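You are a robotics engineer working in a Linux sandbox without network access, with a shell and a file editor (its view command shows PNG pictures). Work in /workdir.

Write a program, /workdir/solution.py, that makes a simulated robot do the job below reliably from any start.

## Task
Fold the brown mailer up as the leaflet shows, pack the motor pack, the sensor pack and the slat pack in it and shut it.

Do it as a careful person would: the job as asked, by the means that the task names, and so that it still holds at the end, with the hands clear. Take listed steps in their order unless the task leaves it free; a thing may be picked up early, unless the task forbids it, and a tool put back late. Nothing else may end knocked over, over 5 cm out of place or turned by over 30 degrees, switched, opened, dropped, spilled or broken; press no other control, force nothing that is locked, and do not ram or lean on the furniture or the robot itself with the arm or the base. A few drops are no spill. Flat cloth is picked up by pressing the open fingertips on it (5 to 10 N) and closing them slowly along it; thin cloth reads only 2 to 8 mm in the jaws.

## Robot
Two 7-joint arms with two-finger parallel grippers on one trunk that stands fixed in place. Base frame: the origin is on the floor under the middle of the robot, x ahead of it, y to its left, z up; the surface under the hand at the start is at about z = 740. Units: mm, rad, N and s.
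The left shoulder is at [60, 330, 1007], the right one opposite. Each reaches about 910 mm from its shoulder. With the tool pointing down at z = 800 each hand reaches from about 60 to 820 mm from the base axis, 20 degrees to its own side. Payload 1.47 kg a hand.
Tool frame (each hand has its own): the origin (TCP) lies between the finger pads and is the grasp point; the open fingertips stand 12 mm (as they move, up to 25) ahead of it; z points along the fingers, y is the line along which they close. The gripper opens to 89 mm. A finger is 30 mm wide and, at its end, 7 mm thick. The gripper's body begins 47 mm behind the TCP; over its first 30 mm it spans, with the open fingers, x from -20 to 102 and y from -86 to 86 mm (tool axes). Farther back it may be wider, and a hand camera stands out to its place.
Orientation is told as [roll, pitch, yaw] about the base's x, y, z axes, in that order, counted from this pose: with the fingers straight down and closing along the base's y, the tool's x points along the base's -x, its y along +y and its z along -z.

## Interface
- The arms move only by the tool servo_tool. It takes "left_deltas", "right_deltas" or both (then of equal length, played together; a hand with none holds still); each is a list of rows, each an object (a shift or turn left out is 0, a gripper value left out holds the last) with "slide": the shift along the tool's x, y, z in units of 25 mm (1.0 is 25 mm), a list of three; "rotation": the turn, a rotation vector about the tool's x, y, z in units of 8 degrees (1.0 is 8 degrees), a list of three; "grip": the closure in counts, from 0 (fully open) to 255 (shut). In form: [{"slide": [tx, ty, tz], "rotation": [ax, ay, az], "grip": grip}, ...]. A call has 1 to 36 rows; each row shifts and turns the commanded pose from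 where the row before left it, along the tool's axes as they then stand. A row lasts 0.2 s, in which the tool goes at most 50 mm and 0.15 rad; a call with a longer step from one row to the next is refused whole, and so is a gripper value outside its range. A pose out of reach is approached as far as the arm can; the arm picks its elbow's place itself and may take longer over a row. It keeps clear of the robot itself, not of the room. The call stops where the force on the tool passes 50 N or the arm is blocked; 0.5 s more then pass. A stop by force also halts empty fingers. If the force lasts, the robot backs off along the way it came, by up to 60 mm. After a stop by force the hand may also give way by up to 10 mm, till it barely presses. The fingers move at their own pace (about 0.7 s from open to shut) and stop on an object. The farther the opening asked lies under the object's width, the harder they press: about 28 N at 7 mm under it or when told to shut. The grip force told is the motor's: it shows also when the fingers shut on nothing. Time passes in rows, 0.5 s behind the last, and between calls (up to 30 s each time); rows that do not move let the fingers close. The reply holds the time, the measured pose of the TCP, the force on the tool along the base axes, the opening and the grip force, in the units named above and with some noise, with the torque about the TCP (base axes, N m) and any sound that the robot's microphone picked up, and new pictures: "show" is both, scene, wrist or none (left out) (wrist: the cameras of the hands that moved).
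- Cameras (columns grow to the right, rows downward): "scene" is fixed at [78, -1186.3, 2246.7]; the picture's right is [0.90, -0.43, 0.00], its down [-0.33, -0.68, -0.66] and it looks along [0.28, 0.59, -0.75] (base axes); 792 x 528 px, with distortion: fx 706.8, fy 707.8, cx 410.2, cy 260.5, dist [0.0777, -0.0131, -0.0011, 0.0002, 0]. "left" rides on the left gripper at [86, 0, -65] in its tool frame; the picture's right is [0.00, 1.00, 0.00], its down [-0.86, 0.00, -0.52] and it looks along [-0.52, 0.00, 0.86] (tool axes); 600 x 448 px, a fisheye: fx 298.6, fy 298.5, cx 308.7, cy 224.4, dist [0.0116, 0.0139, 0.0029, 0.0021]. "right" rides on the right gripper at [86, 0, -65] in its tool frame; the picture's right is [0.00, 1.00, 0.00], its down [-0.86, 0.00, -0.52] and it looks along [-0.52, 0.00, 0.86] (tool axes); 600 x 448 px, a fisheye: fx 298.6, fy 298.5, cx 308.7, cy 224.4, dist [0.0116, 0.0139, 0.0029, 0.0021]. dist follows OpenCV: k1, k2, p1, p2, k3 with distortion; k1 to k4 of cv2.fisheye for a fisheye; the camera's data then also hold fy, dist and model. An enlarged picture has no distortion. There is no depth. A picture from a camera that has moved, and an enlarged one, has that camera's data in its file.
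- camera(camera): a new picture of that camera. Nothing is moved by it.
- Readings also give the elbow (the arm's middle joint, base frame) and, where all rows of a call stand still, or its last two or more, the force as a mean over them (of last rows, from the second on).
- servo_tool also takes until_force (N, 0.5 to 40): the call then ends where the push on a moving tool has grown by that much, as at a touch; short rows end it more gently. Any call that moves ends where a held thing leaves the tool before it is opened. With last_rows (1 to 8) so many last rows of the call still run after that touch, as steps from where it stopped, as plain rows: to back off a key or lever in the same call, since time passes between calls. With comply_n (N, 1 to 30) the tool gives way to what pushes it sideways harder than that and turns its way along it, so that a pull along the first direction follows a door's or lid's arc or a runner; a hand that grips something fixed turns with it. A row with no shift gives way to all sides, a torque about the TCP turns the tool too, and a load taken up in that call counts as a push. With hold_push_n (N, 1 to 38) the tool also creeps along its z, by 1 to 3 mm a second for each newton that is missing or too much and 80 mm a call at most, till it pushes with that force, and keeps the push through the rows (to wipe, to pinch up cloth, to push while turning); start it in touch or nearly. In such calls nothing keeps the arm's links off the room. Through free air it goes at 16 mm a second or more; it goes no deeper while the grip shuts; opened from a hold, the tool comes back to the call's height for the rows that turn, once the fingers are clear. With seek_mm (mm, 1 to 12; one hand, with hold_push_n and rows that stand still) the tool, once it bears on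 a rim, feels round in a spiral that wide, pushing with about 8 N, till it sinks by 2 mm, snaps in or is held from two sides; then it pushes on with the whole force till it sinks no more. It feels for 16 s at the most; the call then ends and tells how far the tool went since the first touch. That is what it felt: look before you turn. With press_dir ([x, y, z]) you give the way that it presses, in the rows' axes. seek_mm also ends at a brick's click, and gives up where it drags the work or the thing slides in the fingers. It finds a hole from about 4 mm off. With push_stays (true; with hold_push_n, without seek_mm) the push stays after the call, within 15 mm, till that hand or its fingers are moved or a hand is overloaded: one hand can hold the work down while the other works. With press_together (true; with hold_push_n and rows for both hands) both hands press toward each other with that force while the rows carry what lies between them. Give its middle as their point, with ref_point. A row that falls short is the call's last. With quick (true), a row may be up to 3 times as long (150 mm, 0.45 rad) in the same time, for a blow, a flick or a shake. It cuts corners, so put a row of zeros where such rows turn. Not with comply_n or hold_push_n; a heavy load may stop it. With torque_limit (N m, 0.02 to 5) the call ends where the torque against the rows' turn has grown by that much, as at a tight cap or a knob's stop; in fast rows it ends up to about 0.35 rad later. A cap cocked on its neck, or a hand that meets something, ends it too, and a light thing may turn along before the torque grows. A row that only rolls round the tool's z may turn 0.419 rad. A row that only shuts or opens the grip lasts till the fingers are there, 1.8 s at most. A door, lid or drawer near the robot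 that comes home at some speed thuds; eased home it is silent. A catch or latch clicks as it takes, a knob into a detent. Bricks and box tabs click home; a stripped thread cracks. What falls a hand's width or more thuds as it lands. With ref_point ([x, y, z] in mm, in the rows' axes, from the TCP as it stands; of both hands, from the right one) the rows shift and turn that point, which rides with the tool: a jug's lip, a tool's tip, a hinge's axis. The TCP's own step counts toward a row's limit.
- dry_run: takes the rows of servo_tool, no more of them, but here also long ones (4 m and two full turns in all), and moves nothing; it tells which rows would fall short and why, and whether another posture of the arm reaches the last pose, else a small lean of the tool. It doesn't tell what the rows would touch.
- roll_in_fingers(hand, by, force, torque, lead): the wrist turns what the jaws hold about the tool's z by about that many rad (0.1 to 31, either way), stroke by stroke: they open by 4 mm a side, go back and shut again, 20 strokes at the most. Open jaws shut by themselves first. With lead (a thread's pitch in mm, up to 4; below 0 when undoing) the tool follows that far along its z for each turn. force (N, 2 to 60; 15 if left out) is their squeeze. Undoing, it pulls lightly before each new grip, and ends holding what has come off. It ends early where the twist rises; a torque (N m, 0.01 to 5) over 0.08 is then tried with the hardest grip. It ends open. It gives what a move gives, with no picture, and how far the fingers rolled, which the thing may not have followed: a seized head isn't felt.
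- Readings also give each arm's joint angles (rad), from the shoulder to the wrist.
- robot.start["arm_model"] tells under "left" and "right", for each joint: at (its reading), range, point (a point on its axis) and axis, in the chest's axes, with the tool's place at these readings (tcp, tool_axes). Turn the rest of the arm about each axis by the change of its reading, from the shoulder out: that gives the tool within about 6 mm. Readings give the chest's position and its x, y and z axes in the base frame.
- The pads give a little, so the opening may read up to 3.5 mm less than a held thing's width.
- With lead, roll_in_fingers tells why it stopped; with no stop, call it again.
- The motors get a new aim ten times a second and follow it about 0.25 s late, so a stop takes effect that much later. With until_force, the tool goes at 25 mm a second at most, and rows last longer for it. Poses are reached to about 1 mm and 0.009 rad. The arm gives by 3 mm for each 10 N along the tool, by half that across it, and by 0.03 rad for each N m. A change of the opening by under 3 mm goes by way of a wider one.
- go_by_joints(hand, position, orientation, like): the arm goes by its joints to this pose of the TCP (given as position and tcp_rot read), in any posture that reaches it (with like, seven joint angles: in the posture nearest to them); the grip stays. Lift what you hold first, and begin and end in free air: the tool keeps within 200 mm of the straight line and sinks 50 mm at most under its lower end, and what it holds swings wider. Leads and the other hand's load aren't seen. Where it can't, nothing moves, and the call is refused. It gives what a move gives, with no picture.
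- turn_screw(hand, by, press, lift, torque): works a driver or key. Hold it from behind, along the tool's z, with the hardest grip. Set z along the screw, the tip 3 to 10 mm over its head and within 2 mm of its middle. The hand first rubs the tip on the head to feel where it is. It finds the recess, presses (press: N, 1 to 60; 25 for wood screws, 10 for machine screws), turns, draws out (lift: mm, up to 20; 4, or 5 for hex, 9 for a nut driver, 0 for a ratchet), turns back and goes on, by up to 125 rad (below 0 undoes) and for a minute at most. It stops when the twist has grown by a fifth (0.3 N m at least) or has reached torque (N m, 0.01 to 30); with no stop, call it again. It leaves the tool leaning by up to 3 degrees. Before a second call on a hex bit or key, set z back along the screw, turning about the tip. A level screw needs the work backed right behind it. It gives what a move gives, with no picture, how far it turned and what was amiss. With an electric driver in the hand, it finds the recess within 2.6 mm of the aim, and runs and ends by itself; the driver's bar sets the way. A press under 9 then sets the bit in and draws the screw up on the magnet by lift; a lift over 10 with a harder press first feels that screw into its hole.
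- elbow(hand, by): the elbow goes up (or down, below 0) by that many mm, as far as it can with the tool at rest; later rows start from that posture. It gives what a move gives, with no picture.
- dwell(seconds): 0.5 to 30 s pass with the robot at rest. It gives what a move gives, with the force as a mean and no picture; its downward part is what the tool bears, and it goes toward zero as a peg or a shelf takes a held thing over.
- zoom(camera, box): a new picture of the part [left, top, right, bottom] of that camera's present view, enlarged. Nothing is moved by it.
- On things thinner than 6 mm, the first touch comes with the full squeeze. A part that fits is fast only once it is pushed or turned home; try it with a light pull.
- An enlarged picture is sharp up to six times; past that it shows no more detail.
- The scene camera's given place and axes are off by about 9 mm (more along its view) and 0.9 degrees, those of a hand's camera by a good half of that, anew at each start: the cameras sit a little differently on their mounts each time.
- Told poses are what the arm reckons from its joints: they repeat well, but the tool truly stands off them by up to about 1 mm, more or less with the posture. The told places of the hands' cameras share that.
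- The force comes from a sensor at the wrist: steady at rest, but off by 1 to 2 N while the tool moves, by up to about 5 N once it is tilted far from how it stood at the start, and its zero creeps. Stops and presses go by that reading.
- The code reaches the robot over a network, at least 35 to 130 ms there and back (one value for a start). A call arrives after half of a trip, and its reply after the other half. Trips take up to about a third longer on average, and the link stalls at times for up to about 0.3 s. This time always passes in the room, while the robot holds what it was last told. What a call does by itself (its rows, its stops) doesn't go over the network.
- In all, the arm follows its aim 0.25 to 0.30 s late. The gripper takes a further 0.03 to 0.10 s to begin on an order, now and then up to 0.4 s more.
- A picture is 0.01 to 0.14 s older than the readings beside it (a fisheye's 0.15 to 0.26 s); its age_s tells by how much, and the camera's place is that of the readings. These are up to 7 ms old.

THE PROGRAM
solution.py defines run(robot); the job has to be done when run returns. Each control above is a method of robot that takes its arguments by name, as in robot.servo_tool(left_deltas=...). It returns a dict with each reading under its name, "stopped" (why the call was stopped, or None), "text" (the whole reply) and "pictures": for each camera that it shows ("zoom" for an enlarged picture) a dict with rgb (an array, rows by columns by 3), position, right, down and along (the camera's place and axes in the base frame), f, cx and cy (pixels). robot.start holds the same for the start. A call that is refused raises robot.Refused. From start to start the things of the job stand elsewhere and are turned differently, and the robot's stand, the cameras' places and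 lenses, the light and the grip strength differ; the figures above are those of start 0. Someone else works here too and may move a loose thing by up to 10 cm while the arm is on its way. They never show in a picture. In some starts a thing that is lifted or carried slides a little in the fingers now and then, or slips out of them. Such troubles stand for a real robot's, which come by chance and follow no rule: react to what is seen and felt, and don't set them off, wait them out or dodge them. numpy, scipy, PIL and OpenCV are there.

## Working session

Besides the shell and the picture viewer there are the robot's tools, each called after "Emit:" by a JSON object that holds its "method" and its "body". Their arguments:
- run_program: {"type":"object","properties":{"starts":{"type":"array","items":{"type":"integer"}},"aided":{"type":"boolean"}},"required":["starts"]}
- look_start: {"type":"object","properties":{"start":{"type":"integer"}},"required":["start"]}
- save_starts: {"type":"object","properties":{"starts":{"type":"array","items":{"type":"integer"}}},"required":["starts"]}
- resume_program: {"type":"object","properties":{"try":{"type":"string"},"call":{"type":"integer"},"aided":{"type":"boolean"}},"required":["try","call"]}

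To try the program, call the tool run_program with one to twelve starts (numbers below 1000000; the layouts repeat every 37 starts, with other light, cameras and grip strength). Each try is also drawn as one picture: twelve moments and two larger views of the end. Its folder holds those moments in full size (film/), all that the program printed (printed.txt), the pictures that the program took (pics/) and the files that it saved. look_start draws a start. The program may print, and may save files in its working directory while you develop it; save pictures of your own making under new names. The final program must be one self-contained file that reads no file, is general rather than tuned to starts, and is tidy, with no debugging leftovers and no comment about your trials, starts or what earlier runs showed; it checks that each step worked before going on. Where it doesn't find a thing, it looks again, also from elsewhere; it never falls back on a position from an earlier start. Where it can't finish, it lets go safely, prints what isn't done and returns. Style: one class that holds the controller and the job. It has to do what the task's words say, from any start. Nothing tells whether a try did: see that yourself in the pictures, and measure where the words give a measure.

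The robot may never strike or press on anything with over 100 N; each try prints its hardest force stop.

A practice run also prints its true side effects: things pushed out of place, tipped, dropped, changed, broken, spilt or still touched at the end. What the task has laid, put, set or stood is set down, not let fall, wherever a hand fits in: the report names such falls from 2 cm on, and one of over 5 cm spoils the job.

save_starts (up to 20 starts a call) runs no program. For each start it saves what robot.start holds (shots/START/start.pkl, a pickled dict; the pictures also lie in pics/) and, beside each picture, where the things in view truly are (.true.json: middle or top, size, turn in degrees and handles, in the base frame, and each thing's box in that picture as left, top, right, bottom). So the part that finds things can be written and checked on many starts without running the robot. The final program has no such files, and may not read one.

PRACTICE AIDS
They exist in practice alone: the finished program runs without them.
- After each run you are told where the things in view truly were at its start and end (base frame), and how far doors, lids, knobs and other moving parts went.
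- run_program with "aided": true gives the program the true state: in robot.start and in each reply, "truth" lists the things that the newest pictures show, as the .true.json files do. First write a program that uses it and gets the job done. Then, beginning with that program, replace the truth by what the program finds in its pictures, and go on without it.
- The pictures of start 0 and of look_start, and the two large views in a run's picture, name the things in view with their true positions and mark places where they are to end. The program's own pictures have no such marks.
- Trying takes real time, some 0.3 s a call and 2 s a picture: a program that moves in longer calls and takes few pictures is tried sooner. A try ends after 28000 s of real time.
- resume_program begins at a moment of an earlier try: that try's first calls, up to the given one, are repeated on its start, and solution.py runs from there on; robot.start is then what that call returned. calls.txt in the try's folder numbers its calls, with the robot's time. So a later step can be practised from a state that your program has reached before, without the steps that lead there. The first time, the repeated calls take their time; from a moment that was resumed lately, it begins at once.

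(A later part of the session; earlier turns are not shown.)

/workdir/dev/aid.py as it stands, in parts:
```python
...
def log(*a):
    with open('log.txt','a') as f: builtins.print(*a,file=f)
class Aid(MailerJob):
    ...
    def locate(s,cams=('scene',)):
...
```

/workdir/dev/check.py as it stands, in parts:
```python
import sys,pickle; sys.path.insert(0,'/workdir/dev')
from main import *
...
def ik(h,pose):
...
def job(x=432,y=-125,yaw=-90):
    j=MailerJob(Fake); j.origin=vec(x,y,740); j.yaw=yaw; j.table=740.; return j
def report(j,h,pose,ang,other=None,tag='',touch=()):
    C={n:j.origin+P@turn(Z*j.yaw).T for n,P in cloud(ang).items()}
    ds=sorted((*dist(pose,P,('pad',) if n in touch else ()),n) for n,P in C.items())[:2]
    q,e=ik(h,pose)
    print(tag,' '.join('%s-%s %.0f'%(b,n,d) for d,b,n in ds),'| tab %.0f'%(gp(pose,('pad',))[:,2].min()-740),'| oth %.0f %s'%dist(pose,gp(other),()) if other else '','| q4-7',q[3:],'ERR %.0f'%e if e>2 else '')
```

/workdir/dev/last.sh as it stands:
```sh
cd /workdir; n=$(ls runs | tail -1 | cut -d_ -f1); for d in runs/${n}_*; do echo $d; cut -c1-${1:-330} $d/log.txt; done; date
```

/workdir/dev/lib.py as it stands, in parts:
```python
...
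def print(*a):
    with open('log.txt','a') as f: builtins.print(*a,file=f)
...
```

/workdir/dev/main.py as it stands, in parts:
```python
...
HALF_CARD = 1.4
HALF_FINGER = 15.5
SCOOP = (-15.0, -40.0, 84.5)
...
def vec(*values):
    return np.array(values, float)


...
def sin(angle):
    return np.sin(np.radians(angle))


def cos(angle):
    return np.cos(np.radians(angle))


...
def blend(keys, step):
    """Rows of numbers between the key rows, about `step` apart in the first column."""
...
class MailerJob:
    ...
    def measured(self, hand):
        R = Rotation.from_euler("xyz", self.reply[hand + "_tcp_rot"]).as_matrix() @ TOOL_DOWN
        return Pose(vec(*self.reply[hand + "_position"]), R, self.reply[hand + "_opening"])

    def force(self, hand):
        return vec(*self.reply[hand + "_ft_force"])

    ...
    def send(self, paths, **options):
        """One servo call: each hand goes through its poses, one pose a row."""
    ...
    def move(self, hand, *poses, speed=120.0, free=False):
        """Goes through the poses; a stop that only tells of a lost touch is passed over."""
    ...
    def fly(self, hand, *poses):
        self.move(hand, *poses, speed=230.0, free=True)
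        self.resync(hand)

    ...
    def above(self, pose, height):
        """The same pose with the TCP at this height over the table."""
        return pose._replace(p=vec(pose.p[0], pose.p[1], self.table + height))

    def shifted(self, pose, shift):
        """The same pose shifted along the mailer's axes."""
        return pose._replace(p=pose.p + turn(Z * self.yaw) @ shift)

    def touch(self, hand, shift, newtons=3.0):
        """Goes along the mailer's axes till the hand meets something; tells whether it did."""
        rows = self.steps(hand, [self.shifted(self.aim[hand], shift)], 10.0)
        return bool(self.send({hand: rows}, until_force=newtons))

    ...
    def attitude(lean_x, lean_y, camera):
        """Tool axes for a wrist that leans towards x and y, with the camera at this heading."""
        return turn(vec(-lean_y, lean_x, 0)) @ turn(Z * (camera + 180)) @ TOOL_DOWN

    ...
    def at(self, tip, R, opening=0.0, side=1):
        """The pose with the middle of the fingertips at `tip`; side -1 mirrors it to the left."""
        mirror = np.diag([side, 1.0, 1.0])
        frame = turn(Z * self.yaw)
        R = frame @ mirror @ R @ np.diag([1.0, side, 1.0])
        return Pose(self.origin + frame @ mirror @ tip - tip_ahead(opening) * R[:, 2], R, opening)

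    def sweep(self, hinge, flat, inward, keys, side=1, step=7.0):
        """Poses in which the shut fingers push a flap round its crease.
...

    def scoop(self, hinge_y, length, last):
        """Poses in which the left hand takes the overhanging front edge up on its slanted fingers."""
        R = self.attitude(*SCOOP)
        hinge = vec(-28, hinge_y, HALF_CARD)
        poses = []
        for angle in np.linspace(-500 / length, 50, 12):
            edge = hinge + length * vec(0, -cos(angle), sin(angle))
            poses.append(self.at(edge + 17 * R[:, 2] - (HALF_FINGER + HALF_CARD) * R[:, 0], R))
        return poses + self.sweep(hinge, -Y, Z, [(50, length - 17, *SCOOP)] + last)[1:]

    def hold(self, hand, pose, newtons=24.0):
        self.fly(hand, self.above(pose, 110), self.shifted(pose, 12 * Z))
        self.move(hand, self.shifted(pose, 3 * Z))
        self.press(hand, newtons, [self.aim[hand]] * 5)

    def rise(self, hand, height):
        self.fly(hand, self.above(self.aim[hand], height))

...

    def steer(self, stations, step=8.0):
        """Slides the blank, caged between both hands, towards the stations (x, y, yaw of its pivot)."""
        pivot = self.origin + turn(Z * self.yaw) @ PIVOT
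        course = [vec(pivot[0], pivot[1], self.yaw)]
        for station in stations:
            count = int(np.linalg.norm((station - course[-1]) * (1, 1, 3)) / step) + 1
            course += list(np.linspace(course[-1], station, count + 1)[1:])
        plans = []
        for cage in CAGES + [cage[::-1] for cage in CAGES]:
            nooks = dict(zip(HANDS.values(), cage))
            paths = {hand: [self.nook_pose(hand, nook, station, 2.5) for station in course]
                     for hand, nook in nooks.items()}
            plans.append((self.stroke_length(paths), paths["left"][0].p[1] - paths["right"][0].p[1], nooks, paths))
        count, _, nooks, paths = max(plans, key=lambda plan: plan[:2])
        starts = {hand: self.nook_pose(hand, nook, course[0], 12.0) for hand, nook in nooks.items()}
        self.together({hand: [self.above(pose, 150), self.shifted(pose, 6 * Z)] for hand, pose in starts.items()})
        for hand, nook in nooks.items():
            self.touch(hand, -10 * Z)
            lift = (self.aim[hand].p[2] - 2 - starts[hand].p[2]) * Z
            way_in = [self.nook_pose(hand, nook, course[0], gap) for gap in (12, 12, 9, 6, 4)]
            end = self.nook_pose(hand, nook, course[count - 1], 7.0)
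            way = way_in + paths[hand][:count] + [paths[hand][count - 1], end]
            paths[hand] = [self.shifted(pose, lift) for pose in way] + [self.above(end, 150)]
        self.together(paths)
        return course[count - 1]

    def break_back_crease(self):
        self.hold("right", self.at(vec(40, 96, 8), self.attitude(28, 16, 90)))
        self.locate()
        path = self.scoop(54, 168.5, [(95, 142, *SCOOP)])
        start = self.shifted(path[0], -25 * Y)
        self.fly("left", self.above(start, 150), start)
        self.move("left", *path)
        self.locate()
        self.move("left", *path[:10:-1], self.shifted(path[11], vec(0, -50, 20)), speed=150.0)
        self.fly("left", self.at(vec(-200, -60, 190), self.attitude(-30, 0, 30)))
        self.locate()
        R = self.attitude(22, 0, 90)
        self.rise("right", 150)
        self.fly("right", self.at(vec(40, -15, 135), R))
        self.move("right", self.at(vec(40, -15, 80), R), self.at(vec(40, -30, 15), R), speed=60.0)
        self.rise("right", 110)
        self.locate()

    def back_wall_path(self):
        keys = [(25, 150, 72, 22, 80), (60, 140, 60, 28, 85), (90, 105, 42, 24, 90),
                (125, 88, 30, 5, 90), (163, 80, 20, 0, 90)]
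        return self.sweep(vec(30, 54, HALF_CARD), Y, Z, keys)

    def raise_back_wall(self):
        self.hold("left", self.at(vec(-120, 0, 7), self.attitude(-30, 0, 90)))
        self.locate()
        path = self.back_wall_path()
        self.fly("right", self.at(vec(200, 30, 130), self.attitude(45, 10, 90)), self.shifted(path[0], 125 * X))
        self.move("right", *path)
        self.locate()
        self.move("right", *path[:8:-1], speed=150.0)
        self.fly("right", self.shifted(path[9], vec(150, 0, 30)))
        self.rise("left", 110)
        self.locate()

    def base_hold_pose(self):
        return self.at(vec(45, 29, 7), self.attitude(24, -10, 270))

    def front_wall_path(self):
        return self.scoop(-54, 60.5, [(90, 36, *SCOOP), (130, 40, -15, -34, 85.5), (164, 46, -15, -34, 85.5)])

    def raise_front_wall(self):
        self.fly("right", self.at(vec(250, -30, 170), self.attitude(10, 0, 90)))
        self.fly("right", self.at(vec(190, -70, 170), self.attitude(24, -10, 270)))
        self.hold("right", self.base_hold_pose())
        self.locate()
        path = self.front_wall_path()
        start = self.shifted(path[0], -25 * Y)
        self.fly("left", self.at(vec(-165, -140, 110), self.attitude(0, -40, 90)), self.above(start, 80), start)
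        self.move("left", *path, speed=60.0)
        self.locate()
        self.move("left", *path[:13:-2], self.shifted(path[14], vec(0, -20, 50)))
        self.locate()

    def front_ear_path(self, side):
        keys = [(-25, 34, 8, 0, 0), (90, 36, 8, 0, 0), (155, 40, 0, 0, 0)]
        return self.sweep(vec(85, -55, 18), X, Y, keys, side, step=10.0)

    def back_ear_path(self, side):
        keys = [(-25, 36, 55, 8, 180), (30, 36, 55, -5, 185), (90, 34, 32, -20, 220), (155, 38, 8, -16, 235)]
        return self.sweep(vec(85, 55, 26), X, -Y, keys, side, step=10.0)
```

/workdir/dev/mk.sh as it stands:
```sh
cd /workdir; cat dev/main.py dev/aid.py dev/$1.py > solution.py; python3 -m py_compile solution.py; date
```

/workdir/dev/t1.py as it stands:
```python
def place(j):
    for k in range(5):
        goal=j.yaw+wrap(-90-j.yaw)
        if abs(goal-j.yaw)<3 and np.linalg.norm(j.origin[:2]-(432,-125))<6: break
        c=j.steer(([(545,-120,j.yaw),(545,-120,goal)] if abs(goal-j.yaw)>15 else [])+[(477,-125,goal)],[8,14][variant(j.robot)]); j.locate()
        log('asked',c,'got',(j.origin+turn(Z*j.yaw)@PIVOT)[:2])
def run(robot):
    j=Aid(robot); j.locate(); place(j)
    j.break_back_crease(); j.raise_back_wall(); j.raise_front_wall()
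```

```bash
cd /workdir && sh dev/last.sh 200
```

```text
runs/021_start28
run 0.0 [608.0, -97.0, 741.0] 76.0 0 
  steer l 18.2 e [0 1 2] F [1 4 7] q [0.2 0.8 1.4] elb1199 
  steer r 18.2 e [-1  0  2] F [-2 -3  6] q [ 0.   0.4 -1.6] elb1293 
place 22.8 [524.0, -156.0, 742.0] -14.0 0 
asked [ 545.  -120.   -18.8] got [ 534.9 -112.3]
  steer l 37.6 e [ 0 -1  1] F [-1  1  4] q [0.2 0.6 1.4] elb1118 
  steer r 37.6 e [ 0 -1  2] F [ 3 -2  6] q [ 0.1  0.4 -1.7] elb1289 
place 42.0 [435.0, -128.0, 742.0] -90.0 0 
asked [ 477. -125.  -90.] got [ 480.  -127.9]
break_back_crease 49.7 [437.0, -127.0, 742.0] -90.0 0 
  break_back_crease l 53.8 e [-1 -1  0] F [0 0 0] q [-1.8  0.5  2.9] elb1246 
break_back_crease 59.1 [496.0, -127.0, 804.0] -91.0 93 bw=85 fw=4 l=8
break_back_crease 64.8 [451.0, -126.0, 776.0] -91.0 39 bw=38 l=2
  break_back_crease r 66.1 e [  0  -1 -14] F [0 0 0] q [ 0.6  1.3 -0.2] elb1259 
break_back_crease 71.1 [438.0, -126.0, 742.0] -91.0 0 bw=36 fw=1
raise_back_wall 76.2 [439.0, -127.0, 741.0] -91.0 0 bw=36 fw=1
  raise_back_wall r 78.7 e [ 15 -41  43] F [ 1 -1  1] q [ 1.   1.8 -0.5] elb1143 ['stopped in row 9 (right hand): the force on the tool passed its limit at 50 N (the readings are from after the stop);
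runs/021_start65
run 0.0 [608.0, -97.0, 741.0] 76.0 0 
place 18.6 [525.0, -155.0, 742.0] -11.0 0 
asked [ 545.  -120.   -16.1] got [ 533.8 -110.8]
place 34.0 [461.0, -124.0, 742.0] -88.0 0 
asked [ 477. -125.  -90.] got [ 505.9 -122.3]
  steer l 37.0 e [1 1 3] F [0 0 0] q [-0.1  0.7  1.6] elb1228 
place 44.7 [440.0, -125.0, 742.0] -88.0 0 
asked [ 477. -125.  -90.] got [ 484.8 -123.1]
place 53.5 [440.0, -125.0, 742.0] -88.0 0 
asked [ 477. -125.  -90.] got [ 484.8 -123.1]
place 62.4 [440.0, -125.0, 742.0] -88.0 0 
asked [ 477. -125.  -90.] got [ 484.8 -123.1]
break_back_crease 69.5 [441.0, -124.0, 742.0] -88.0 0 
break_back_crease 78.1 [501.0, -121.0, 805.0] -89.0 92 bw=83 fw=4 l=9
break_back_crease 83.9 [454.0, -122.0, 774.0] -89.0 36 bw=36 l=2
  break_back_crease r 85.3 e [  0  -1 -14] F [0 0 0] q [ 0.6  1.3 -0.2] elb1254 
break_back_crease 90.6 [442.0, -122.0, 742.0] -89.0 0 bw=34 fw=1
raise_back_wall 96.6 [443.0, -123.0, 741.0] -89.0 0 bw=34 fw=1
  raise_back_wall r 99.3 e [ 12 -27  40] F [ 0 -1  0] q [ 1.   1.9 -0.5] elb1113 ['stopped in row 9 (right hand): the force on the tool passed its limit at 54 N (the readings are from after the stop);
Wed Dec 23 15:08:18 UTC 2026
```

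```bash
cd /workdir
python3 - <<'E'
s=open('dev/main.py').read()
s=s.replace("def steer(self, stations, step=8.0):","def steer(self, stations):").replace("/ step) + 1\n            course","/ 8) + 1\n            course")
a=s.index('    def scoop(self'); b=s.index('    def hold(self')
s=s[:a]+'''    def edge_sweep(self, hinge, flat, length, face, keys):
        """Poses in which a narrow side of the shut fingers pushes a flap up by its far edge.

        A key is (fold angle, lean to x, lean to y, camera heading); `face` is 1 for the camera's side.
        """
        poses = []
        for angle, *attitude in blend(keys, 5.0):
            R = self.attitude(*attitude)
            edge = hinge + length * (cos(angle) * flat + sin(angle) * Z)
            poses.append(self.at(edge + 17 * R[:, 2] - face * (HALF_FINGER + HALF_CARD) * R[:, 0], R))
        return poses

    def scoop(self, hinge_y, length, last):
        """Poses in which the left hand takes the overhanging front edge up on its slanted fingers."""
        hinge = vec(-28, hinge_y, HALF_CARD)
        return (self.edge_sweep(hinge, -Y, length, 1, [(-500 / length, *SCOOP), (50, *SCOOP)])
                + self.sweep(hinge, -Y, Z, [(50, length - 17, *SCOOP)] + last)[1:])

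'''+s[b:]
a=s.index('    def back_wall_path'); b=s.index('    def base_hold_pose')
s=s[:a]+'''    def back_wall_path(self):
        hinge = vec(0, 54, HALF_CARD)
        up = self.edge_sweep(hinge, Y, 221, -1, [(28, 15, -12, 88), (60, 15, 0, 90), (75, 15, 15, 92)])
        keys = [(80, 204, 15, 22, 93), (100, 185, 15, 25, 93), (116, 145, 15, 25, 93), (128, 100, 15, 15, 92),
                (145, 82, 15, 0, 90), (166, 80, 15, 0, 90)]
        return up, self.sweep(hinge, Y, Z, keys)

    def raise_back_wall(self):
        self.hold("left", self.at(vec(-147, -5, 8), self.attitude(-38, 0, 90)))
        self.locate()
        up, over = self.back_wall_path()
        self.fly("right", self.at(vec(100, 20, 260), self.attitude(15, 0, 90)), self.above(up[0], 250), up[0])
        self.move("right", *up, *over, speed=150.0)
        self.locate()
        self.move("right", *over[::-1], self.shifted(over[0], vec(0, 20, 50)), speed=200.0)
        self.rise("left", 110)
        self.locate()

'''+s[b:]
s=s.replace("self.at(vec(40, 96, 8), self.attitude(28, 16, 90))","self.at(vec(40, 96, 11), self.attitude(22, 24, 95))").replace("[(95, 142, *SCOOP)]","[(103, 142, *SCOOP)]")
s=s.replace("vec(40, -15, 135), R))","vec(40, -15, 150), R))").replace("self.at(vec(40, -15, 80), R), self","self.at(vec(40, -15, 90), R), self")
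s=s.replace("self.at(vec(250, -30, 170), self.attitude(10, 0, 90)))","self.at(vec(220, 90, 270), self.attitude(10, 0, 90)), self.at(vec(230, -50, 200), self.attitude(10, 0, 90)))")
open('dev/main.py','w').write(s)
open('dev/t1.py','w').write('''def run(robot):
    j=Aid(robot); j.locate()
    j.break_back_crease(); j.raise_back_wall(); j.raise_front_wall()
''')
E
cat > /tmp/c.py <<'E'
import sys; sys.path.insert(0,'/workdir/dev')
from check import *
j=job()
L=j.at(vec(-147, -5, 8), j.attitude(-38, 0, 90))
up,over=j.back_wall_path()
for a in (120,140,163): report(j,'left',L,{'bw':a,'l':10},over[-1],'L%d'%a,('low','lwt','liw'))
for k,a in((0,80),(3,100),(6,116),(8,128),(len(over)-1,166)): report(j,'right',over[k],{'bw':a},L,'R%d'%a,('l','tf'))
j=job(532); up,over=j.back_wall_path()
for p in (up[0],up[-1],over[0],over[3],j.at(vec(40, 96, 11), j.attitude(22, 24, 95))): print(ik('right',p))
E
python3 /tmp/c.py; grep -n " 42.0 s" runs/021_start28/calls.txt; sh dev/mk.sh t1
```

```text
L120 link-llw 8 link-liw 19 | tab 17 | oth 96 link | q4-7 [ 2.4  1.4  0.6 -0.8] 
L140 link-liw 19 pad-lbe 20 | tab 17 | oth 96 link | q4-7 [ 2.4  1.4  0.6 -0.8] 
L163 pad-lbe 8 link-liw 19 | tab 17 | oth 96 link | q4-7 [ 2.4  1.4  0.6 -0.8] 
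R80 knuckle-tf 23 knuckle-l 75 | tab 225 | oth 192 pad | q4-7 [1.5 0.3 1.6 0.1] 
R100 knuckle-tf 25 knuckle-l 58 | tab 211 | oth 166 pad | q4-7 [1.8 0.4 1.5 0.1] 
R116 knuckle-tf 32 knuckle-l 33 | tab 162 | oth 137 pad | q4-7 [2.  0.4 1.3 0.1] 
R128 knuckle-l 32 pad-bw 33 | tab 117 | oth 117 link | q4-7 [2.2 0.4 1.  0. ] 
R166 pad-bw 10 pad-base 24 | tab 62 | oth 96 link | q4-7 [ 2.6  0.6  0.4 -0. ] 
(array([0.2, 1. , 0. , 0.9, 0.2, 1. , 0.1]), np.float64(0.0009854983814263044))
(array([0.2, 0.9, 0. , 0.8, 0.3, 1.7, 0.2]), np.float64(0.0009854983813422362))
(array([0.2, 1.1, 0.1, 0.5, 0.3, 2. , 0.2]), np.float64(29.793779497385994))
(array([0.2, 0.6, 0. , 1.2, 0.3, 1.7, 0.1]), np.float64(0.0009854983813635785))
(array([ 0.1,  1. ,  0. ,  1.1,  0.4,  1.4, -0.1]), np.float64(0.0009854983813690264))
12:12 42.0 s servo_tool
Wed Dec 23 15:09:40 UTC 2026
```

```bash
cd /workdir && sed -i 's/(75, 15, 15, 92)\]/(88, 15, 6, 91)]/; s/\[(80, 204, 15, 22, 93), (100, 185, 15, 25, 93)/[(92, 204, 15, 14, 92), (103, 185, 15, 24, 93)/' dev/main.py && grep -n "88, 15, 6\|92, 204" dev/main.py | cut -c1-60; sh dev/mk.sh t1
```

```text
320:        up = self.edge_sweep(hinge, Y, 221, -1, [(28, 15
321:        keys = [(92, 204, 15, 14, 92), (103, 185, 15, 24
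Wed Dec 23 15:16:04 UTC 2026
```

Emit:
{"method": "resume_program", "body": {"try": "021_start28", "call": 12, "aided": true}}

```text
start 28: the program ran to its end; ended at 130 s after 38 calls; force stops 0; side effects: mailer is still touched; picture: runs/022_start28/film.png
truly, at the start (base frame, mm): brown mailer middle [608.0, -97.0, 741.0], turned 76.0 degrees; motor pack middle [452.0, 167.0, 753.0], turned -77.0 degrees; brown mailer inside top [604.0, -96.0, 743.0], turned 76.0 degrees; sensor pack middle [462.0, 261.0, 750.0], turned -6.0 degrees; slat pack middle [434.0, 355.0, 750.0], turned -115.0 degrees; brown mailer lid middle [445.0, -57.0, 741.0], turned to -0.0 degrees (shut 90.0, open 0.0); brown mailer back wall middle [526.0, -77.0, 741.0], turned to -0.0 degrees (shut 90.0, open 0.0); brown mailer left lid wing middle [421.0, -153.0, 741.0], turned to 0.0 degrees (shut 90.0, open 0.0); brown mailer tuck flap middle [368.0, -38.0, 741.0], turned to -0.0 degrees (shut 90.0, open 0.0); brown mailer left back ear middle [501.0, -183.0, 741.0], turned to 0.0 degrees (shut 90.0, open 0.0); brown mailer right lid wing middle [469.0, 40.0, 741.0], turned to 0.0 degrees (shut 90.0, open 0.0); brown mailer right back ear middle [553.0, 28.0, 741.0], turned to 0.0 degrees (shut 90.0, open 0.0); brown mailer left outer wall middle [579.0, -213.0, 741.0], turned to -0.0 degrees (shut 90.0, open 0.0); brown mailer left wall top middle [571.0, -245.0, 741.0], turned to 0.0 degrees (shut 90.0, open 0.0); brown mailer right outer wall middle [636.0, 19.0, 741.0], turned to -0.0 degrees (shut 90.0, open 0.0); brown mailer left inner wall middle [563.0, -278.0, 741.0], turned to 0.0 degrees (shut 90.0, open 0.0)
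truly, at the end (base frame, mm): brown mailer middle [448.0, -121.0, 741.0], turned -96.0 degrees; motor pack middle [452.0, 167.0, 753.0], turned -77.0 degrees; brown mailer inside top [452.0, -122.0, 743.0], turned -96.0 degrees; sensor pack middle [462.0, 261.0, 750.0], turned -6.0 degrees; slat pack middle [434.0, 355.0, 750.0], turned -115.0 degrees; brown mailer back wall middle [512.0, -128.0, 771.0], turned to 71.1 degrees (shut 90.0, open 0.0); brown mailer right back ear middle [500.0, -236.0, 769.0], turned to -2.8 degrees (shut 90.0, open 0.0); brown mailer right outer wall middle [435.0, -240.0, 742.0], turned to 0.4 degrees (shut 90.0, open 0.0); brown mailer front wall middle [386.0, -114.0, 770.0], turned to 73.0 degrees (shut 90.0, open 0.0); brown mailer right front ear middle [373.0, -222.0, 769.0], turned to -1.6 degrees (shut 90.0, open 0.0); brown mailer right wall top middle [431.0, -273.0, 742.0], turned to 0.0 degrees (shut 90.0, open 0.0); brown mailer right lid wing middle [512.0, -228.0, 852.0], turned to 0.5 degrees (shut 90.0, open 0.0); brown mailer lid middle [523.0, -129.0, 852.0], turned to 17.4 degrees (shut 90.0, open 0.0); brown mailer left front ear middle [397.0, -6.0, 769.0], turned to -1.6 degrees (shut 90.0, open 0.0); brown mailer right inner wall middle [428.0, -306.0, 742.0], turned to -0.0 degrees (shut 90.0, open 0.0); brown mailer left back ear middle [524.0, -20.0, 769.0], turned to -2.9 degrees (shut 90.0, open 0.0)
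truly, parts that move: brown mailer lid turns from 90 (shut) to 0 (open) degrees: -0 at the start, -0 to 40.8 on the way, 17.4 at the end; brown mailer back wall turns from 90 (shut) to 0 (open) degrees: -0 at the start, -0.1 to 143.1 on the way, 71.1 at the end; brown mailer left lid wing turns from 90 (shut) to 0 (open) degrees: 0 at the start, 0 to 0.3 on the way, 0.3 at the end; brown mailer tuck flap turns from 90 (shut) to 0 (open) degrees: -0 at the start, -0 to 1.3 on the way, 1.3 at the end; brown mailer left back ear turns from 90 (shut) to 0 (open) degrees: 0 at the start, -10.5 to 0.1 on the way, -2.9 at the end; brown mailer right lid wing turns from 90 (shut) to 0 (open) degrees: 0 at the start, 0 to 0.5 on the way, 0.5 at the end; brown mailer right back ear turns from 90 (shut) to 0 (open) degrees: 0 at the start, -2.8 to 0.3 on the way, -2.8 at the end; brown mailer left outer wall turns from 90 (shut) to 0 (open) degrees: -0 at the start, -0.1 to 0.1 on the way, 0.1 at the end
```

```bash
cd /workdir && sh dev/last.sh 230
```

```text
runs/022_start28
run 42.0 [435.0, -128.0, 742.0] -90.0 0 
break_back_crease 49.5 [436.0, -128.0, 742.0] -90.0 0 
break_back_crease 59.0 [504.0, -126.0, 802.0] -92.0 100 bw=93 fw=4 l=7
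break_back_crease 64.9 [453.0, -124.0, 778.0] -92.0 41 bw=41 l=2
  break_back_crease r 67.0 e [ -1  -1 -14] F [0 0 0] q [ 0.5  1.4 -0.2] elb1239 
break_back_crease 73.4 [438.0, -124.0, 742.0] -92.0 0 bw=38 fw=1
raise_back_wall 79.3 [438.0, -124.0, 742.0] -92.0 0 bw=38 fw=1
  raise_back_wall r 89.1 e [ 0  7 12] F [ 4 -2 25] q [ 0.6  0.4 -0. ] elb1296 
raise_back_wall 89.1 [438.0, -124.0, 741.0] -92.0 0 bw=143 fw=1 lbe=-10 l=41 tf=1
  raise_back_wall l 94.6 e [ 0  1 -9] F [1 0 0] q [-0.   0.3  0.3] elb1233 
raise_back_wall 94.6 [438.0, -123.0, 742.0] -92.0 0 bw=74 fw=1 lbe=-3 l=18 tf=1
  hold r 114.1 e [ 1 -1 -1] F [1 0 0] q [-0.   0.1 -3. ] elb1263 
  hold r 114.9 e [0 0 0] F [0 0 0] q [-0.1  0.1 -3. ] elb1260 
  hold r 116.5 e [-1  0 -5] F [ 2 -6 22] q [-0.1  0.1 -3. ] elb1256 
raise_front_wall 116.5 [439.0, -123.0, 741.0] -92.0 0 bw=74 lbe=-3 l=18 rbe=-3
  raise_front_wall l 127.3 e [ 2 -4  4] F [ 0 -8  6] q [-1.8  0.4  2.4] elb1250 
raise_front_wall 127.3 [448.0, -121.0, 741.0] -96.0 0 bw=71 fw=142 lbe=-3 lfe=-13 l=17 rbe=-3 rfe=-13
raise_front_wall 130.1 [448.0, -121.0, 741.0] -96.0 0 bw=71 fw=73 lbe=-3 lfe=-2 l=17 rbe=-3 rfe=-2
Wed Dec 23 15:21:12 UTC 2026
```

```bash
cd /workdir
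cat > dev/t2.py <<'E'
def begin(robot):
    j=Aid(robot); j.locate()
    for h in j.aim:
        if j.aim[h].opening<2: j.aim[h]=j.aim[h]._replace(opening=0)
    return j
def run(robot):
    j=begin(robot); j.loud=20
    path=j.sweep(vec(-28,-54,1.4),-Y,Z,[(60,40,*SCOOP),(90,36,*SCOOP),(146,42,-15,-34,85.5)])
    j.move('left',path[0])
    for k in range(3):
        j.move('left',*path)
        if k==2: j.locate(); j.reply=robot.dwell(seconds=20)
        j.move('left',*path[::-2],path[0]); j.locate()
    robot.camera(camera='left'); robot.camera(camera='right')
E
python3 - <<'E'
t=open('/workdir/dev/t2.py').read(); i=t.index('def run')
open('/workdir/dev/aid.py','a').write(t[:i]); open('/workdir/dev/t2.py','w').write(t[i:])
E
tail -2 runs/022_start28/calls.txt; sh dev/mk.sh t2
```

```text
49 130.1 s servo_tool
50 130.2 s camera
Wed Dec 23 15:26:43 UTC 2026
```

Emit:
{"method": "resume_program", "body": {"try": "022_start28", "call": 50, "aided": true}}

```text
start 28: the program crashed; ended at 135 s after 3 calls; force stops 1, the hardest at 50 N; side effects: mailer is still touched; mailer front is still touched; picture: runs/023_start28/film.png
truly, at the start (base frame, mm): brown mailer middle [608.0, -97.0, 741.0], turned 76.0 degrees; motor pack middle [452.0, 167.0, 753.0], turned -77.0 degrees; brown mailer inside top [604.0, -96.0, 743.0], turned 76.0 degrees; sensor pack middle [462.0, 261.0, 750.0], turned -6.0 degrees; slat pack middle [434.0, 355.0, 750.0], turned -115.0 degrees; brown mailer lid middle [445.0, -57.0, 741.0], turned to -0.0 degrees (shut 90.0, open 0.0); brown mailer back wall middle [526.0, -77.0, 741.0], turned to -0.0 degrees (shut 90.0, open 0.0); brown mailer left lid wing middle [421.0, -153.0, 741.0], turned to 0.0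 degrees (shut 90.0, open 0.0); brown mailer tuck flap middle [368.0, -38.0, 741.0], turned to -0.0 degrees (shut 90.0, open 0.0); brown mailer left back ear middle [501.0, -183.0, 741.0], turned to 0.0 degrees (shut 90.0, open 0.0); brown mailer right lid wing middle [469.0, 40.0, 741.0], turned to 0.0 degrees (shut 90.0, open 0.0); brown mailer right back ear middle [553.0, 28.0, 741.0], turned to 0.0 degrees (shut 90.0, open 0.0); brown mailer left outer wall middle [579.0, -213.0, 741.0], turned to -0.0 degrees (shut 90.0, open 0.0); brown mailer left wall top middle [571.0, -245.0, 741.0], turned to 0.0 degrees (shut 90.0, open 0.0); brown mailer right outer wall middle [636.0, 19.0, 741.0], turned to -0.0 degrees (shut 90.0, open 0.0); brown mailer left inner wall middle [563.0, -278.0, 741.0], turned to 0.0 degrees (shut 90.0, open 0.0)
truly, at the end (base frame, mm): brown mailer middle [453.0, -121.0, 741.0], turned -98.0 degrees; motor pack middle [452.0, 167.0, 753.0], turned -77.0 degrees; sensor pack middle [462.0, 261.0, 750.0], turned -6.0 degrees; slat pack middle [434.0, 355.0, 750.0], turned -115.0 degrees; brown mailer front wall middle [421.0, -117.0, 763.0], turned to 135.7 degrees (shut 90.0, open 0.0); brown mailer right back ear middle [501.0, -238.0, 769.0], turned to -2.8 degrees (shut 90.0, open 0.0); brown mailer back wall middle [516.0, -130.0, 770.0], turned to 70.4 degrees (shut 90.0, open 0.0); brown mailer right outer wall middle [436.0, -239.0, 742.0], turned to 0.3 degrees (shut 90.0, open 0.0); brown mailer right front ear middle [403.0, -224.0, 763.0], turned to -4.4 degrees (shut 90.0, open 0.0); brown mailer left front ear middle [434.0, -9.0, 763.0], turned to -4.4 degrees (shut 90.0, open 0.0); brown mailer right wall top middle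 [431.0, -273.0, 742.0], turned to -0.0 degrees (shut 90.0, open 0.0); brown mailer left outer wall middle [470.0, -3.0, 742.0], turned to 0.1 degrees (shut 90.0, open 0.0); brown mailer right lid wing middle [514.0, -231.0, 852.0], turned to 0.5 degrees (shut 90.0, open 0.0); brown mailer lid middle [529.0, -132.0, 851.0], turned to 17.2 degrees (shut 90.0, open 0.0); brown mailer left back ear middle [532.0, -23.0, 769.0], turned to -2.9 degrees (shut 90.0, open 0.0); brown mailer right inner wall middle [426.0, -306.0, 742.0], turned to -0.0 degrees (shut 90.0, open 0.0)
truly, parts that move: brown mailer lid turns from 90 (shut) to 0 (open) degrees: -0 at the start, -0 to 40.8 on the way, 17.2 at the end; brown mailer back wall turns from 90 (shut) to 0 (open) degrees: -0 at the start, -0.1 to 143.1 on the way, 70.4 at the end; brown mailer left lid wing turns from 90 (shut) to 0 (open) degrees: 0 at the start, 0 to 0.3 on the way, 0.3 at the end; brown mailer tuck flap turns from 90 (shut) to 0 (open) degrees: -0 at the start, -0 to 1.3 on the way, 1.3 at the end; brown mailer left back ear turns from 90 (shut) to 0 (open) degrees: 0 at the start, -10.5 to 0.1 on the way, -2.9 at the end; brown mailer right lid wing turns from 90 (shut) to 0 (open) degrees: 0 at the start, 0 to 0.5 on the way, 0.5 at the end; brown mailer right back ear turns from 90 (shut) to 0 (open) degrees: 0 at the start, -9.9 to 0.3 on the way, -2.8 at the end; brown mailer left outer wall turns from 90 (shut) to 0 (open) degrees: -0 at the start, -0.1 to 0.1 on the way, 0.1 at the end
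Traceback (most recent call last):
  File "solution.py", line 415, in run
    j.move('left',*path)
    ~~~~~~^^^^^^^^^^^^^^
  File "solution.py", line 153, in move
    raise RuntimeError(f"the {hand} hand was stopped: {trouble}")
RuntimeError: the left hand was stopped: stopped in row 14 (right hand): the force on the tool passed its limit at 50 N (the readings are from after the stop); the commanded pose is now the measured one
```

```bash
cd /workdir && sh dev/last.sh 230
```

```text
runs/023_start28
begin 130.2 [448.0, -121.0, 741.0] -96.0 0 bw=71 fw=73 lbe=-3 lfe=-2 l=17 rbe=-3 rfe=-2
  run l 135.2 e [ 0 -2  5] F [ 0 -1  2] q [-1.9  0.3  2.4] elb1254 ['stopped in row 14 (right hand): the force on the tool passed its limit at 50 N (the readings are from after the stop); the commanded pose is now the m']
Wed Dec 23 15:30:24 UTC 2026
```

```bash
cd /workdir && python3 -c "
from PIL import Image
i=Image.open('runs/023_start28/film.png'); i.crop((0,600,1280,1000)).save('pics/a.png')"
cat > dev/end.sh <<'E'
cd /workdir; d=$(ls -d runs/*${1} | tail -1); python3 -c "
from PIL import Image
i=Image.open('$d/film.png'); i.crop((0,600,1280,1000)).save('pics/a.png')"
E
```

```text
(no output)
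```

View /workdir/pics/a.png

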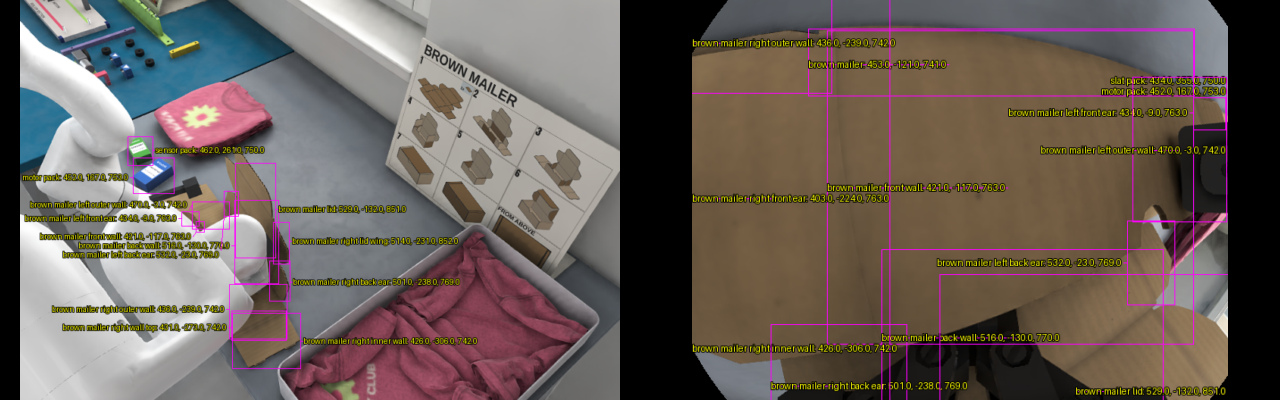

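```bash
cd /workdir && cat > dev/t2.py <<'E'
def run(robot):
    j=begin(robot); j.loud=20
    j.move('right',j.shifted(j.aim['right'],vec(30,-10,80)))
    j.fly('right',j.at(vec(230,-50,150),j.attitude(24,-10,270)),j.at(vec(230,-50,150),j.attitude(30,-10,90)))
    j.hold('right',j.at(vec(100,18,8),j.attitude(36,-5,90)),26); j.locate()
    for k in range(3):
        path=j.sweep(vec(10,-54,1.4),-Y,Z,[(60,40,*SCOOP),(90,40,*SCOOP),(146,46,-15,-34,85.5)])
        j.move('left',*path); log(j.force('left'))
        if k==2: j.locate(); j.reply=robot.dwell(seconds=20); log(j.force('left'))
        j.move('left',*path[::-2],path[0]); j.locate()
E
sh dev/mk.sh t2
```

```text
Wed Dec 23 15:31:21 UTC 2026
```

Emit:
{"method": "resume_program", "body": {"try": "022_start28", "call": 50, "aided": true}}

```text
start 28: the program ran to its end; ended at 189 s after 19 calls; force stops 0; side effects: mailer right side is still touched; picture: runs/024_start28/film.png
truly, at the start (base frame, mm): brown mailer middle [608.0, -97.0, 741.0], turned 76.0 degrees; motor pack middle [452.0, 167.0, 753.0], turned -77.0 degrees; brown mailer inside top [604.0, -96.0, 743.0], turned 76.0 degrees; sensor pack middle [462.0, 261.0, 750.0], turned -6.0 degrees; slat pack middle [434.0, 355.0, 750.0], turned -115.0 degrees; brown mailer lid middle [445.0, -57.0, 741.0], turned to -0.0 degrees (shut 90.0, open 0.0); brown mailer back wall middle [526.0, -77.0, 741.0], turned to -0.0 degrees (shut 90.0, open 0.0); brown mailer left lid wing middle [421.0, -153.0, 741.0], turned to 0.0 degrees (shut 90.0, open 0.0); brown mailer tuck flap middle [368.0, -38.0, 741.0], turned to -0.0 degrees (shut 90.0, open 0.0); brown mailer left back ear middle [501.0, -183.0, 741.0], turned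 to 0.0 degrees (shut 90.0, open 0.0); brown mailer right lid wing middle [469.0, 40.0, 741.0], turned to 0.0 degrees (shut 90.0, open 0.0); brown mailer right back ear middle [553.0, 28.0, 741.0], turned to 0.0 degrees (shut 90.0, open 0.0); brown mailer left outer wall middle [579.0, -213.0, 741.0], turned to -0.0 degrees (shut 90.0, open 0.0); brown mailer left wall top middle [571.0, -245.0, 741.0], turned to 0.0 degrees (shut 90.0, open 0.0); brown mailer right outer wall middle [636.0, 19.0, 741.0], turned to -0.0 degrees (shut 90.0, open 0.0); brown mailer left inner wall middle [563.0, -278.0, 741.0], turned to 0.0 degrees (shut 90.0, open 0.0)
truly, at the end (base frame, mm): brown mailer middle [453.0, -123.0, 742.0], turned -98.0 degrees; motor pack middle [452.0, 167.0, 753.0], turned -77.0 degrees; brown mailer inside top [457.0, -123.0, 743.0], turned -98.0 degrees; sensor pack middle [462.0, 261.0, 750.0], turned -6.0 degrees; slat pack middle [434.0, 355.0, 750.0], turned -115.0 degrees; brown mailer right outer wall middle [436.0, -240.0, 741.0], turned to 0.1 degrees (shut 90.0, open 0.0); brown mailer right back ear middle [502.0, -239.0, 769.0], turned to -2.7 degrees (shut 90.0, open 0.0); brown mailer right wall top middle [432.0, -274.0, 741.0], turned to 0.2 degrees (shut 90.0, open 0.0); brown mailer front wall middle [397.0, -115.0, 772.0], turned to 83.8 degrees (shut 90.0, open 0.0); brown mailer right front ear middle [381.0, -222.0, 770.0], turned to -1.6 degrees (shut 90.0, open 0.0); brown mailer right inner wall middle [427.0, -307.0, 742.0], turned to 0.1 degrees (shut 90.0, open 0.0); brown mailer right lid wing middle [514.0, -232.0, 852.0], turned to 0.5 degrees (shut 90.0, open 0.0); brown mailer back wall middle [517.0, -132.0, 771.0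], turned to 71.0 degrees (shut 90.0, open 0.0); brown mailer left front ear middle [411.0, -7.0, 771.0], turned to -1.6 degrees (shut 90.0, open 0.0); brown mailer lid middle [528.0, -133.0, 852.0], turned to 17.3 degrees (shut 90.0, open 0.0); brown mailer left outer wall middle [470.0, -5.0, 742.0], turned to -0.0 degrees (shut 90.0, open 0.0)
truly, parts that move: brown mailer lid turns from 90 (shut) to 0 (open) degrees: -0 at the start, -0 to 17.4 on the way, 17.3 at the end; brown mailer back wall turns from 90 (shut) to 0 (open) degrees: -0 at the start, -0 to 71.1 on the way, 71 at the end; brown mailer left lid wing turns from 90 (shut) to 0 (open) degrees: 0 at the start, 0 to 0 on the way, 0 at the end; brown mailer tuck flap turns from 90 (shut) to 0 (open) degrees: -0 at the start, -0 to 1.3 on the way, 1.3 at the end; brown mailer left back ear turns from 90 (shut) to 0 (open) degrees: 0 at the start, -2.9 to 0 on the way, -2.9 at the end; brown mailer right lid wing turns from 90 (shut) to 0 (open) degrees: 0 at the start, 0 to 0.5 on the way, 0.5 at the end; brown mailer right back ear turns from 90 (shut) to 0 (open) degrees: 0 at the start, -2.8 to 0 on the way, -2.7 at the end; brown mailer left outer wall turns from 90 (shut) to 0 (open) degrees: -0 at the start, -0 to 0.1 on the way, -0 at the end
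```

```bash
cd /workdir && sh dev/last.sh 230
```

```text
runs/024_start28
begin 130.2 [448.0, -121.0, 741.0] -96.0 0 bw=71 fw=73 lbe=-3 lfe=-2 l=17 rbe=-3 rfe=-2
run 150.7 [447.0, -122.0, 742.0] -96.0 0 bw=71 fw=73 lfe=-2 l=17 rbe=-3 rfe=-2
[-4.7  1.9  5.7]
run 156.8 [449.0, -122.0, 742.0] -97.0 0 bw=71 fw=76 lfe=-2 l=17 rbe=-3 rfe=-2
[-6.3  3.   5.7]
run 162.5 [451.0, -122.0, 742.0] -97.0 0 bw=71 fw=78 lfe=-2 l=17 rbe=-3 rfe=-2
[-6.6  2.7  5.7]
run 166.1 [452.0, -123.0, 741.0] -98.0 0 bw=71 fw=140 lfe=-6 l=17 rbe=-3 rfe=-6
[-3.9  0.7  3.3]
run 188.9 [453.0, -123.0, 742.0] -98.0 0 bw=71 fw=84 lfe=-2 l=17 rbe=-3 rfe=-2
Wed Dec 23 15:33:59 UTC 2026
```

```bash
cd /workdir
python3 - <<'E'
s=open('dev/main.py').read()
s=s.replace("(145, 82, 15, 0, 90), (166, 80, 15, 0, 90)]","(136, 80, 15, 8, 91), (144, 76, 15, 5, 91)]")
s=s.replace('''        self.move("right", *up, *over, speed=150.0)
''','''        self.move("right", *up, *over, speed=150.0)
        self.wait(24)
''')
s=s.replace('''    def touch(self''','''    def wait(self, seconds):
        self.reply = self.robot.dwell(seconds=seconds)

    def grip(self, hand, opening):
        self.send({hand: [self.aim[hand]._replace(opening=opening)]})
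        return self.measured(hand).opening

    def touch(self''')
s=s.replace("def edge_sweep(self, hinge, flat, length, face, keys):","def edge_sweep(self, hinge, flat, length, face, keys):")
a=s.index('    def base_hold_pose')
s=s[:a]+'''    def front_wall_path(self):
        return self.scoop(-54, 60.5, [(90, 40, *SCOOP), (144, 46, -15, -34, 85.5)])

    def raise_front_wall(self):
        self.fly("right", self.at(vec(200, 70, 260), self.attitude(25, 0, 90)))
        self.hold("right", self.at(vec(82, 14, 8), self.attitude(36, -5, 90)), vec(70, 0, 60))
        self.locate()
        path = self.front_wall_path()
        start = self.shifted(path[0], -25 * Y)
        self.fly("left", self.at(vec(-165, -140, 110), self.attitude(*SCOOP)), self.above(start, 80), start)
        self.move("left", *path, speed=60.0)
        self.wait(24)
        self.locate()
        self.move("left", *path[:13:-2], self.shifted(path[14], vec(0, -20, 50)))
        self.fly("left", self.at(vec(-330, -20, 200), self.attitude(0, 0, 90)))
        self.fly("right", self.shifted(self.aim["right"], vec(20, 0, 30)), self.shifted(self.aim["right"], vec(90, 0, 90)))
        self.locate()

    def turn_round(self, stations):
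        """Takes the mailer by its front wall and slides it through the stations (x, y, yaw)."""
        spot, R = vec(28, -55, 24), self.attitude(0, 0, 0)
        start = self.at(spot - 5 * Y, R, 45.0)
        self.fly("right", self.at(vec(170, -60, 110), self.attitude(20, 0, 40)), self.above(start, 110), start)
        self.move("right", self.at(spot, R, 12.0), speed=10.0)
        self.grip("right", 0.0)
        path = []
        for station in stations:
            here = vec(*self.origin[:2], self.yaw)
            for x, y, self.yaw in np.linspace(here, station, int(abs(station[2] - self.yaw) / 7) + 2)[1:]:
                self.origin = vec(x, y, self.table)
                path.append(self.at(spot, R))
        self.move("right", *path, speed=90.0)
        self.grip("right", 40.0)
        self.rise("right", 130)
        self.locate()

    def hand_on(self, side):
        return "left" if side * sin(self.yaw) > 0 else "right"

    def front_ear_path(self, side):
        keys = [(-25, 36, 8, 0, 0), (90, 36, 8, 0, -20), (158, 40, 0, 0, -20)]
        return self.sweep(vec(85, -57, 22), X, Y, keys, side, step=10.0)

    def back_ear_path(self, side):
        keys = [(-25, 38, 40, 5, 0), (30, 38, 40, 0, 0), (90, 36, 38, -10, -15), (120, 36, 25, -18, -45),
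                (158, 40, 8, -20, -75)]
        return self.sweep(vec(85, 57, 26), X, -Y, keys, side, step=10.0)

    def fold_ears(self, side):
        hand = self.hand_on(side)
        path = self.back_ear_path(side)
        self.fly(hand, self.at(vec(200, -20, 120), self.attitude(30, 0, 0), side=side),
                 self.shifted(path[0], vec(60 * side, 0, 40)), path[0])
        self.move(hand, *path)
        self.wait(4)
        self.locate()
        self.move(hand, *path[:9:-1], self.shifted(path[10], vec(45 * side, -10, 50)))
        path = self.front_ear_path(side)
        self.fly(hand, self.shifted(path[0], vec(40 * side, 0, 55)), self.shifted(path[0], 50 * Z), path[0])
        self.move(hand, *path)
        self.wait(4)
        self.locate()
        self.move(hand, *path[:8:-1], self.shifted(path[9], vec(10 * side, 0, 60)))
        self.locate()

    def hold_side(self, side):
        hand = self.hand_on(side)
        self.hold(hand, self.at(vec(84, 0, 8), self.attitude(36, 0, -90), side=side), vec(60 * side, 0, 90))
'''
s=s.replace('''    def hold(self, hand, pose, newtons=24.0):
        self.fly(hand, self.above(pose, 110), self''','''    def hold(self, hand, pose, approach=80 * Z, newtons=24.0):
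        self.fly(hand, self.shifted(pose, approach), self''')
s=s.replace("hinge = vec(-28, hinge_y","hinge = vec(25 if hinge_y < 0 else -25, hinge_y")
open('dev/main.py','w').write(s)
open('dev/t1.py','w').write('''def run(robot):
    j=begin(robot)
    j.raise_back_wall(); j.raise_front_wall()
    j.turn_round([(530,-120,j.yaw),(530,-120,90),(470,-40,90)])
    j.hold_side(-1); j.locate(); j.fold_ears(1)
''')
E
cat > /tmp/c.py <<'E'
import sys; sys.path.insert(0,'/workdir/dev')
from check import *
j=job()
H=j.at(vec(82, 14, 8), j.attitude(36, -5, 90)); p=j.front_wall_path()
for k,a in((-9,88),(-1,140)): report(j,'right',H,{'bw':85,'l':5,'fw':a},p[k],'H',('base','row')); report(j,'left',p[k],{'bw':85,'l':5,'fw':a},H,'F',('fw',))
j=job(470,-140,90); H=j.at(vec(84, 0, 8), j.attitude(36, 0, -90), side=-1); W={'bw':85,'l':5,'fw':85}
report(j,'right',H,W,None,'H2',('base','low'))
p=j.back_ear_path(1)
for k,a in((0,0),(3,3),(6,30),(9,60),(12,90),(15,120),(19,158)): report(j,'left',p[k],{**W,'rbe':a},H,'B%d'%a,('rbe',))
p=j.front_ear_path(1)
for k,a in((0,0),(12,90),(15,120),(19,158)): report(j,'left',p[k],{**W,'rbe':85,'rfe':a},H,'F%d'%a,('rfe',))
E
python3 /tmp/c.py; grep -n " 73.[45] s" runs/022_start28/calls.txt; sh dev/mk.sh t1
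```

```text
H stalk-rlw 18 link-riw 18 | tab 19 | oth 77 knuckle | q4-7 [ 2.5  1.2  0.7 -1. ] 
F knuckle-fw 29 pad-base 38 | tab 59 | oth 77 pad | q4-7 [ 2.2 -1.6  0.5  2.5] 
H pad-rfe 5 pad-fw 11 | tab 19 | oth 38 body | q4-7 [ 2.5  1.2  0.7 -1. ] 
F pad-base 20 cam-l 31 | tab 52 | oth 39 body | q4-7 [ 2.1 -1.5  0.3  2.3] 
H2 box-llw 5 link-liw 19 | tab 20  | q4-7 [ 2.4  1.   0.8 -0.9] 
B0 knuckle-rbe 18 body-rlw 20 | tab 19 | oth 194 pad | q4-7 [2.4 1.8 0.4 0.6] 
B3 pad-row 17 box-rlw 18 | tab 20 | oth 198 pad | q4-7 [2.4 1.6 0.5 0.7] 
B30 pad-row 15 box-rlw 19 | tab 20 | oth 194 pad | q4-7 [2.3 1.5 0.5 0.8] 
B60 pad-row 15 box-rlw 16 | tab 22 | oth 183 pad | q4-7 [2.2 1.3 0.6 0.9] 
B90 pad-row 15 body-rlw 17 | tab 22 | oth 166 pad | q4-7 [2.1 1.1 0.7 0.9] 
B120 body-fw 15 body-rfe 16 | tab 43 | oth 134 link | q4-7 [1.9 0.7 0.9 0.9] 
B158 box-l 12 box-rlw 12 | tab 59 | oth 75 link | q4-7 [1.6 0.4 1.1 0.7] 
F0 knuckle-rfe 7 knuckle-fw 18 | tab 62 | oth 159 box | q4-7 [1.7 0.2 0.7 2. ] 
F90 knuckle-rfe 7 pad-rbe 16 | tab 61 | oth 137 box | q4-7 [1.9 0.2 0.6 1.8] 
F120 knuckle-rfe 5 pad-rbe 11 | tab 62 | oth 109 box | q4-7 [1.8 0.1 0.7 1.9] 
F158 knuckle-fw 5 knuckle-rfe 5 | tab 64 | oth 77 box | q4-7 [1.6 0.  0.8 2. ] 
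27:27 73.4 s servo_tool
28:28 73.5 s camera
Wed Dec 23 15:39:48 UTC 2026
```

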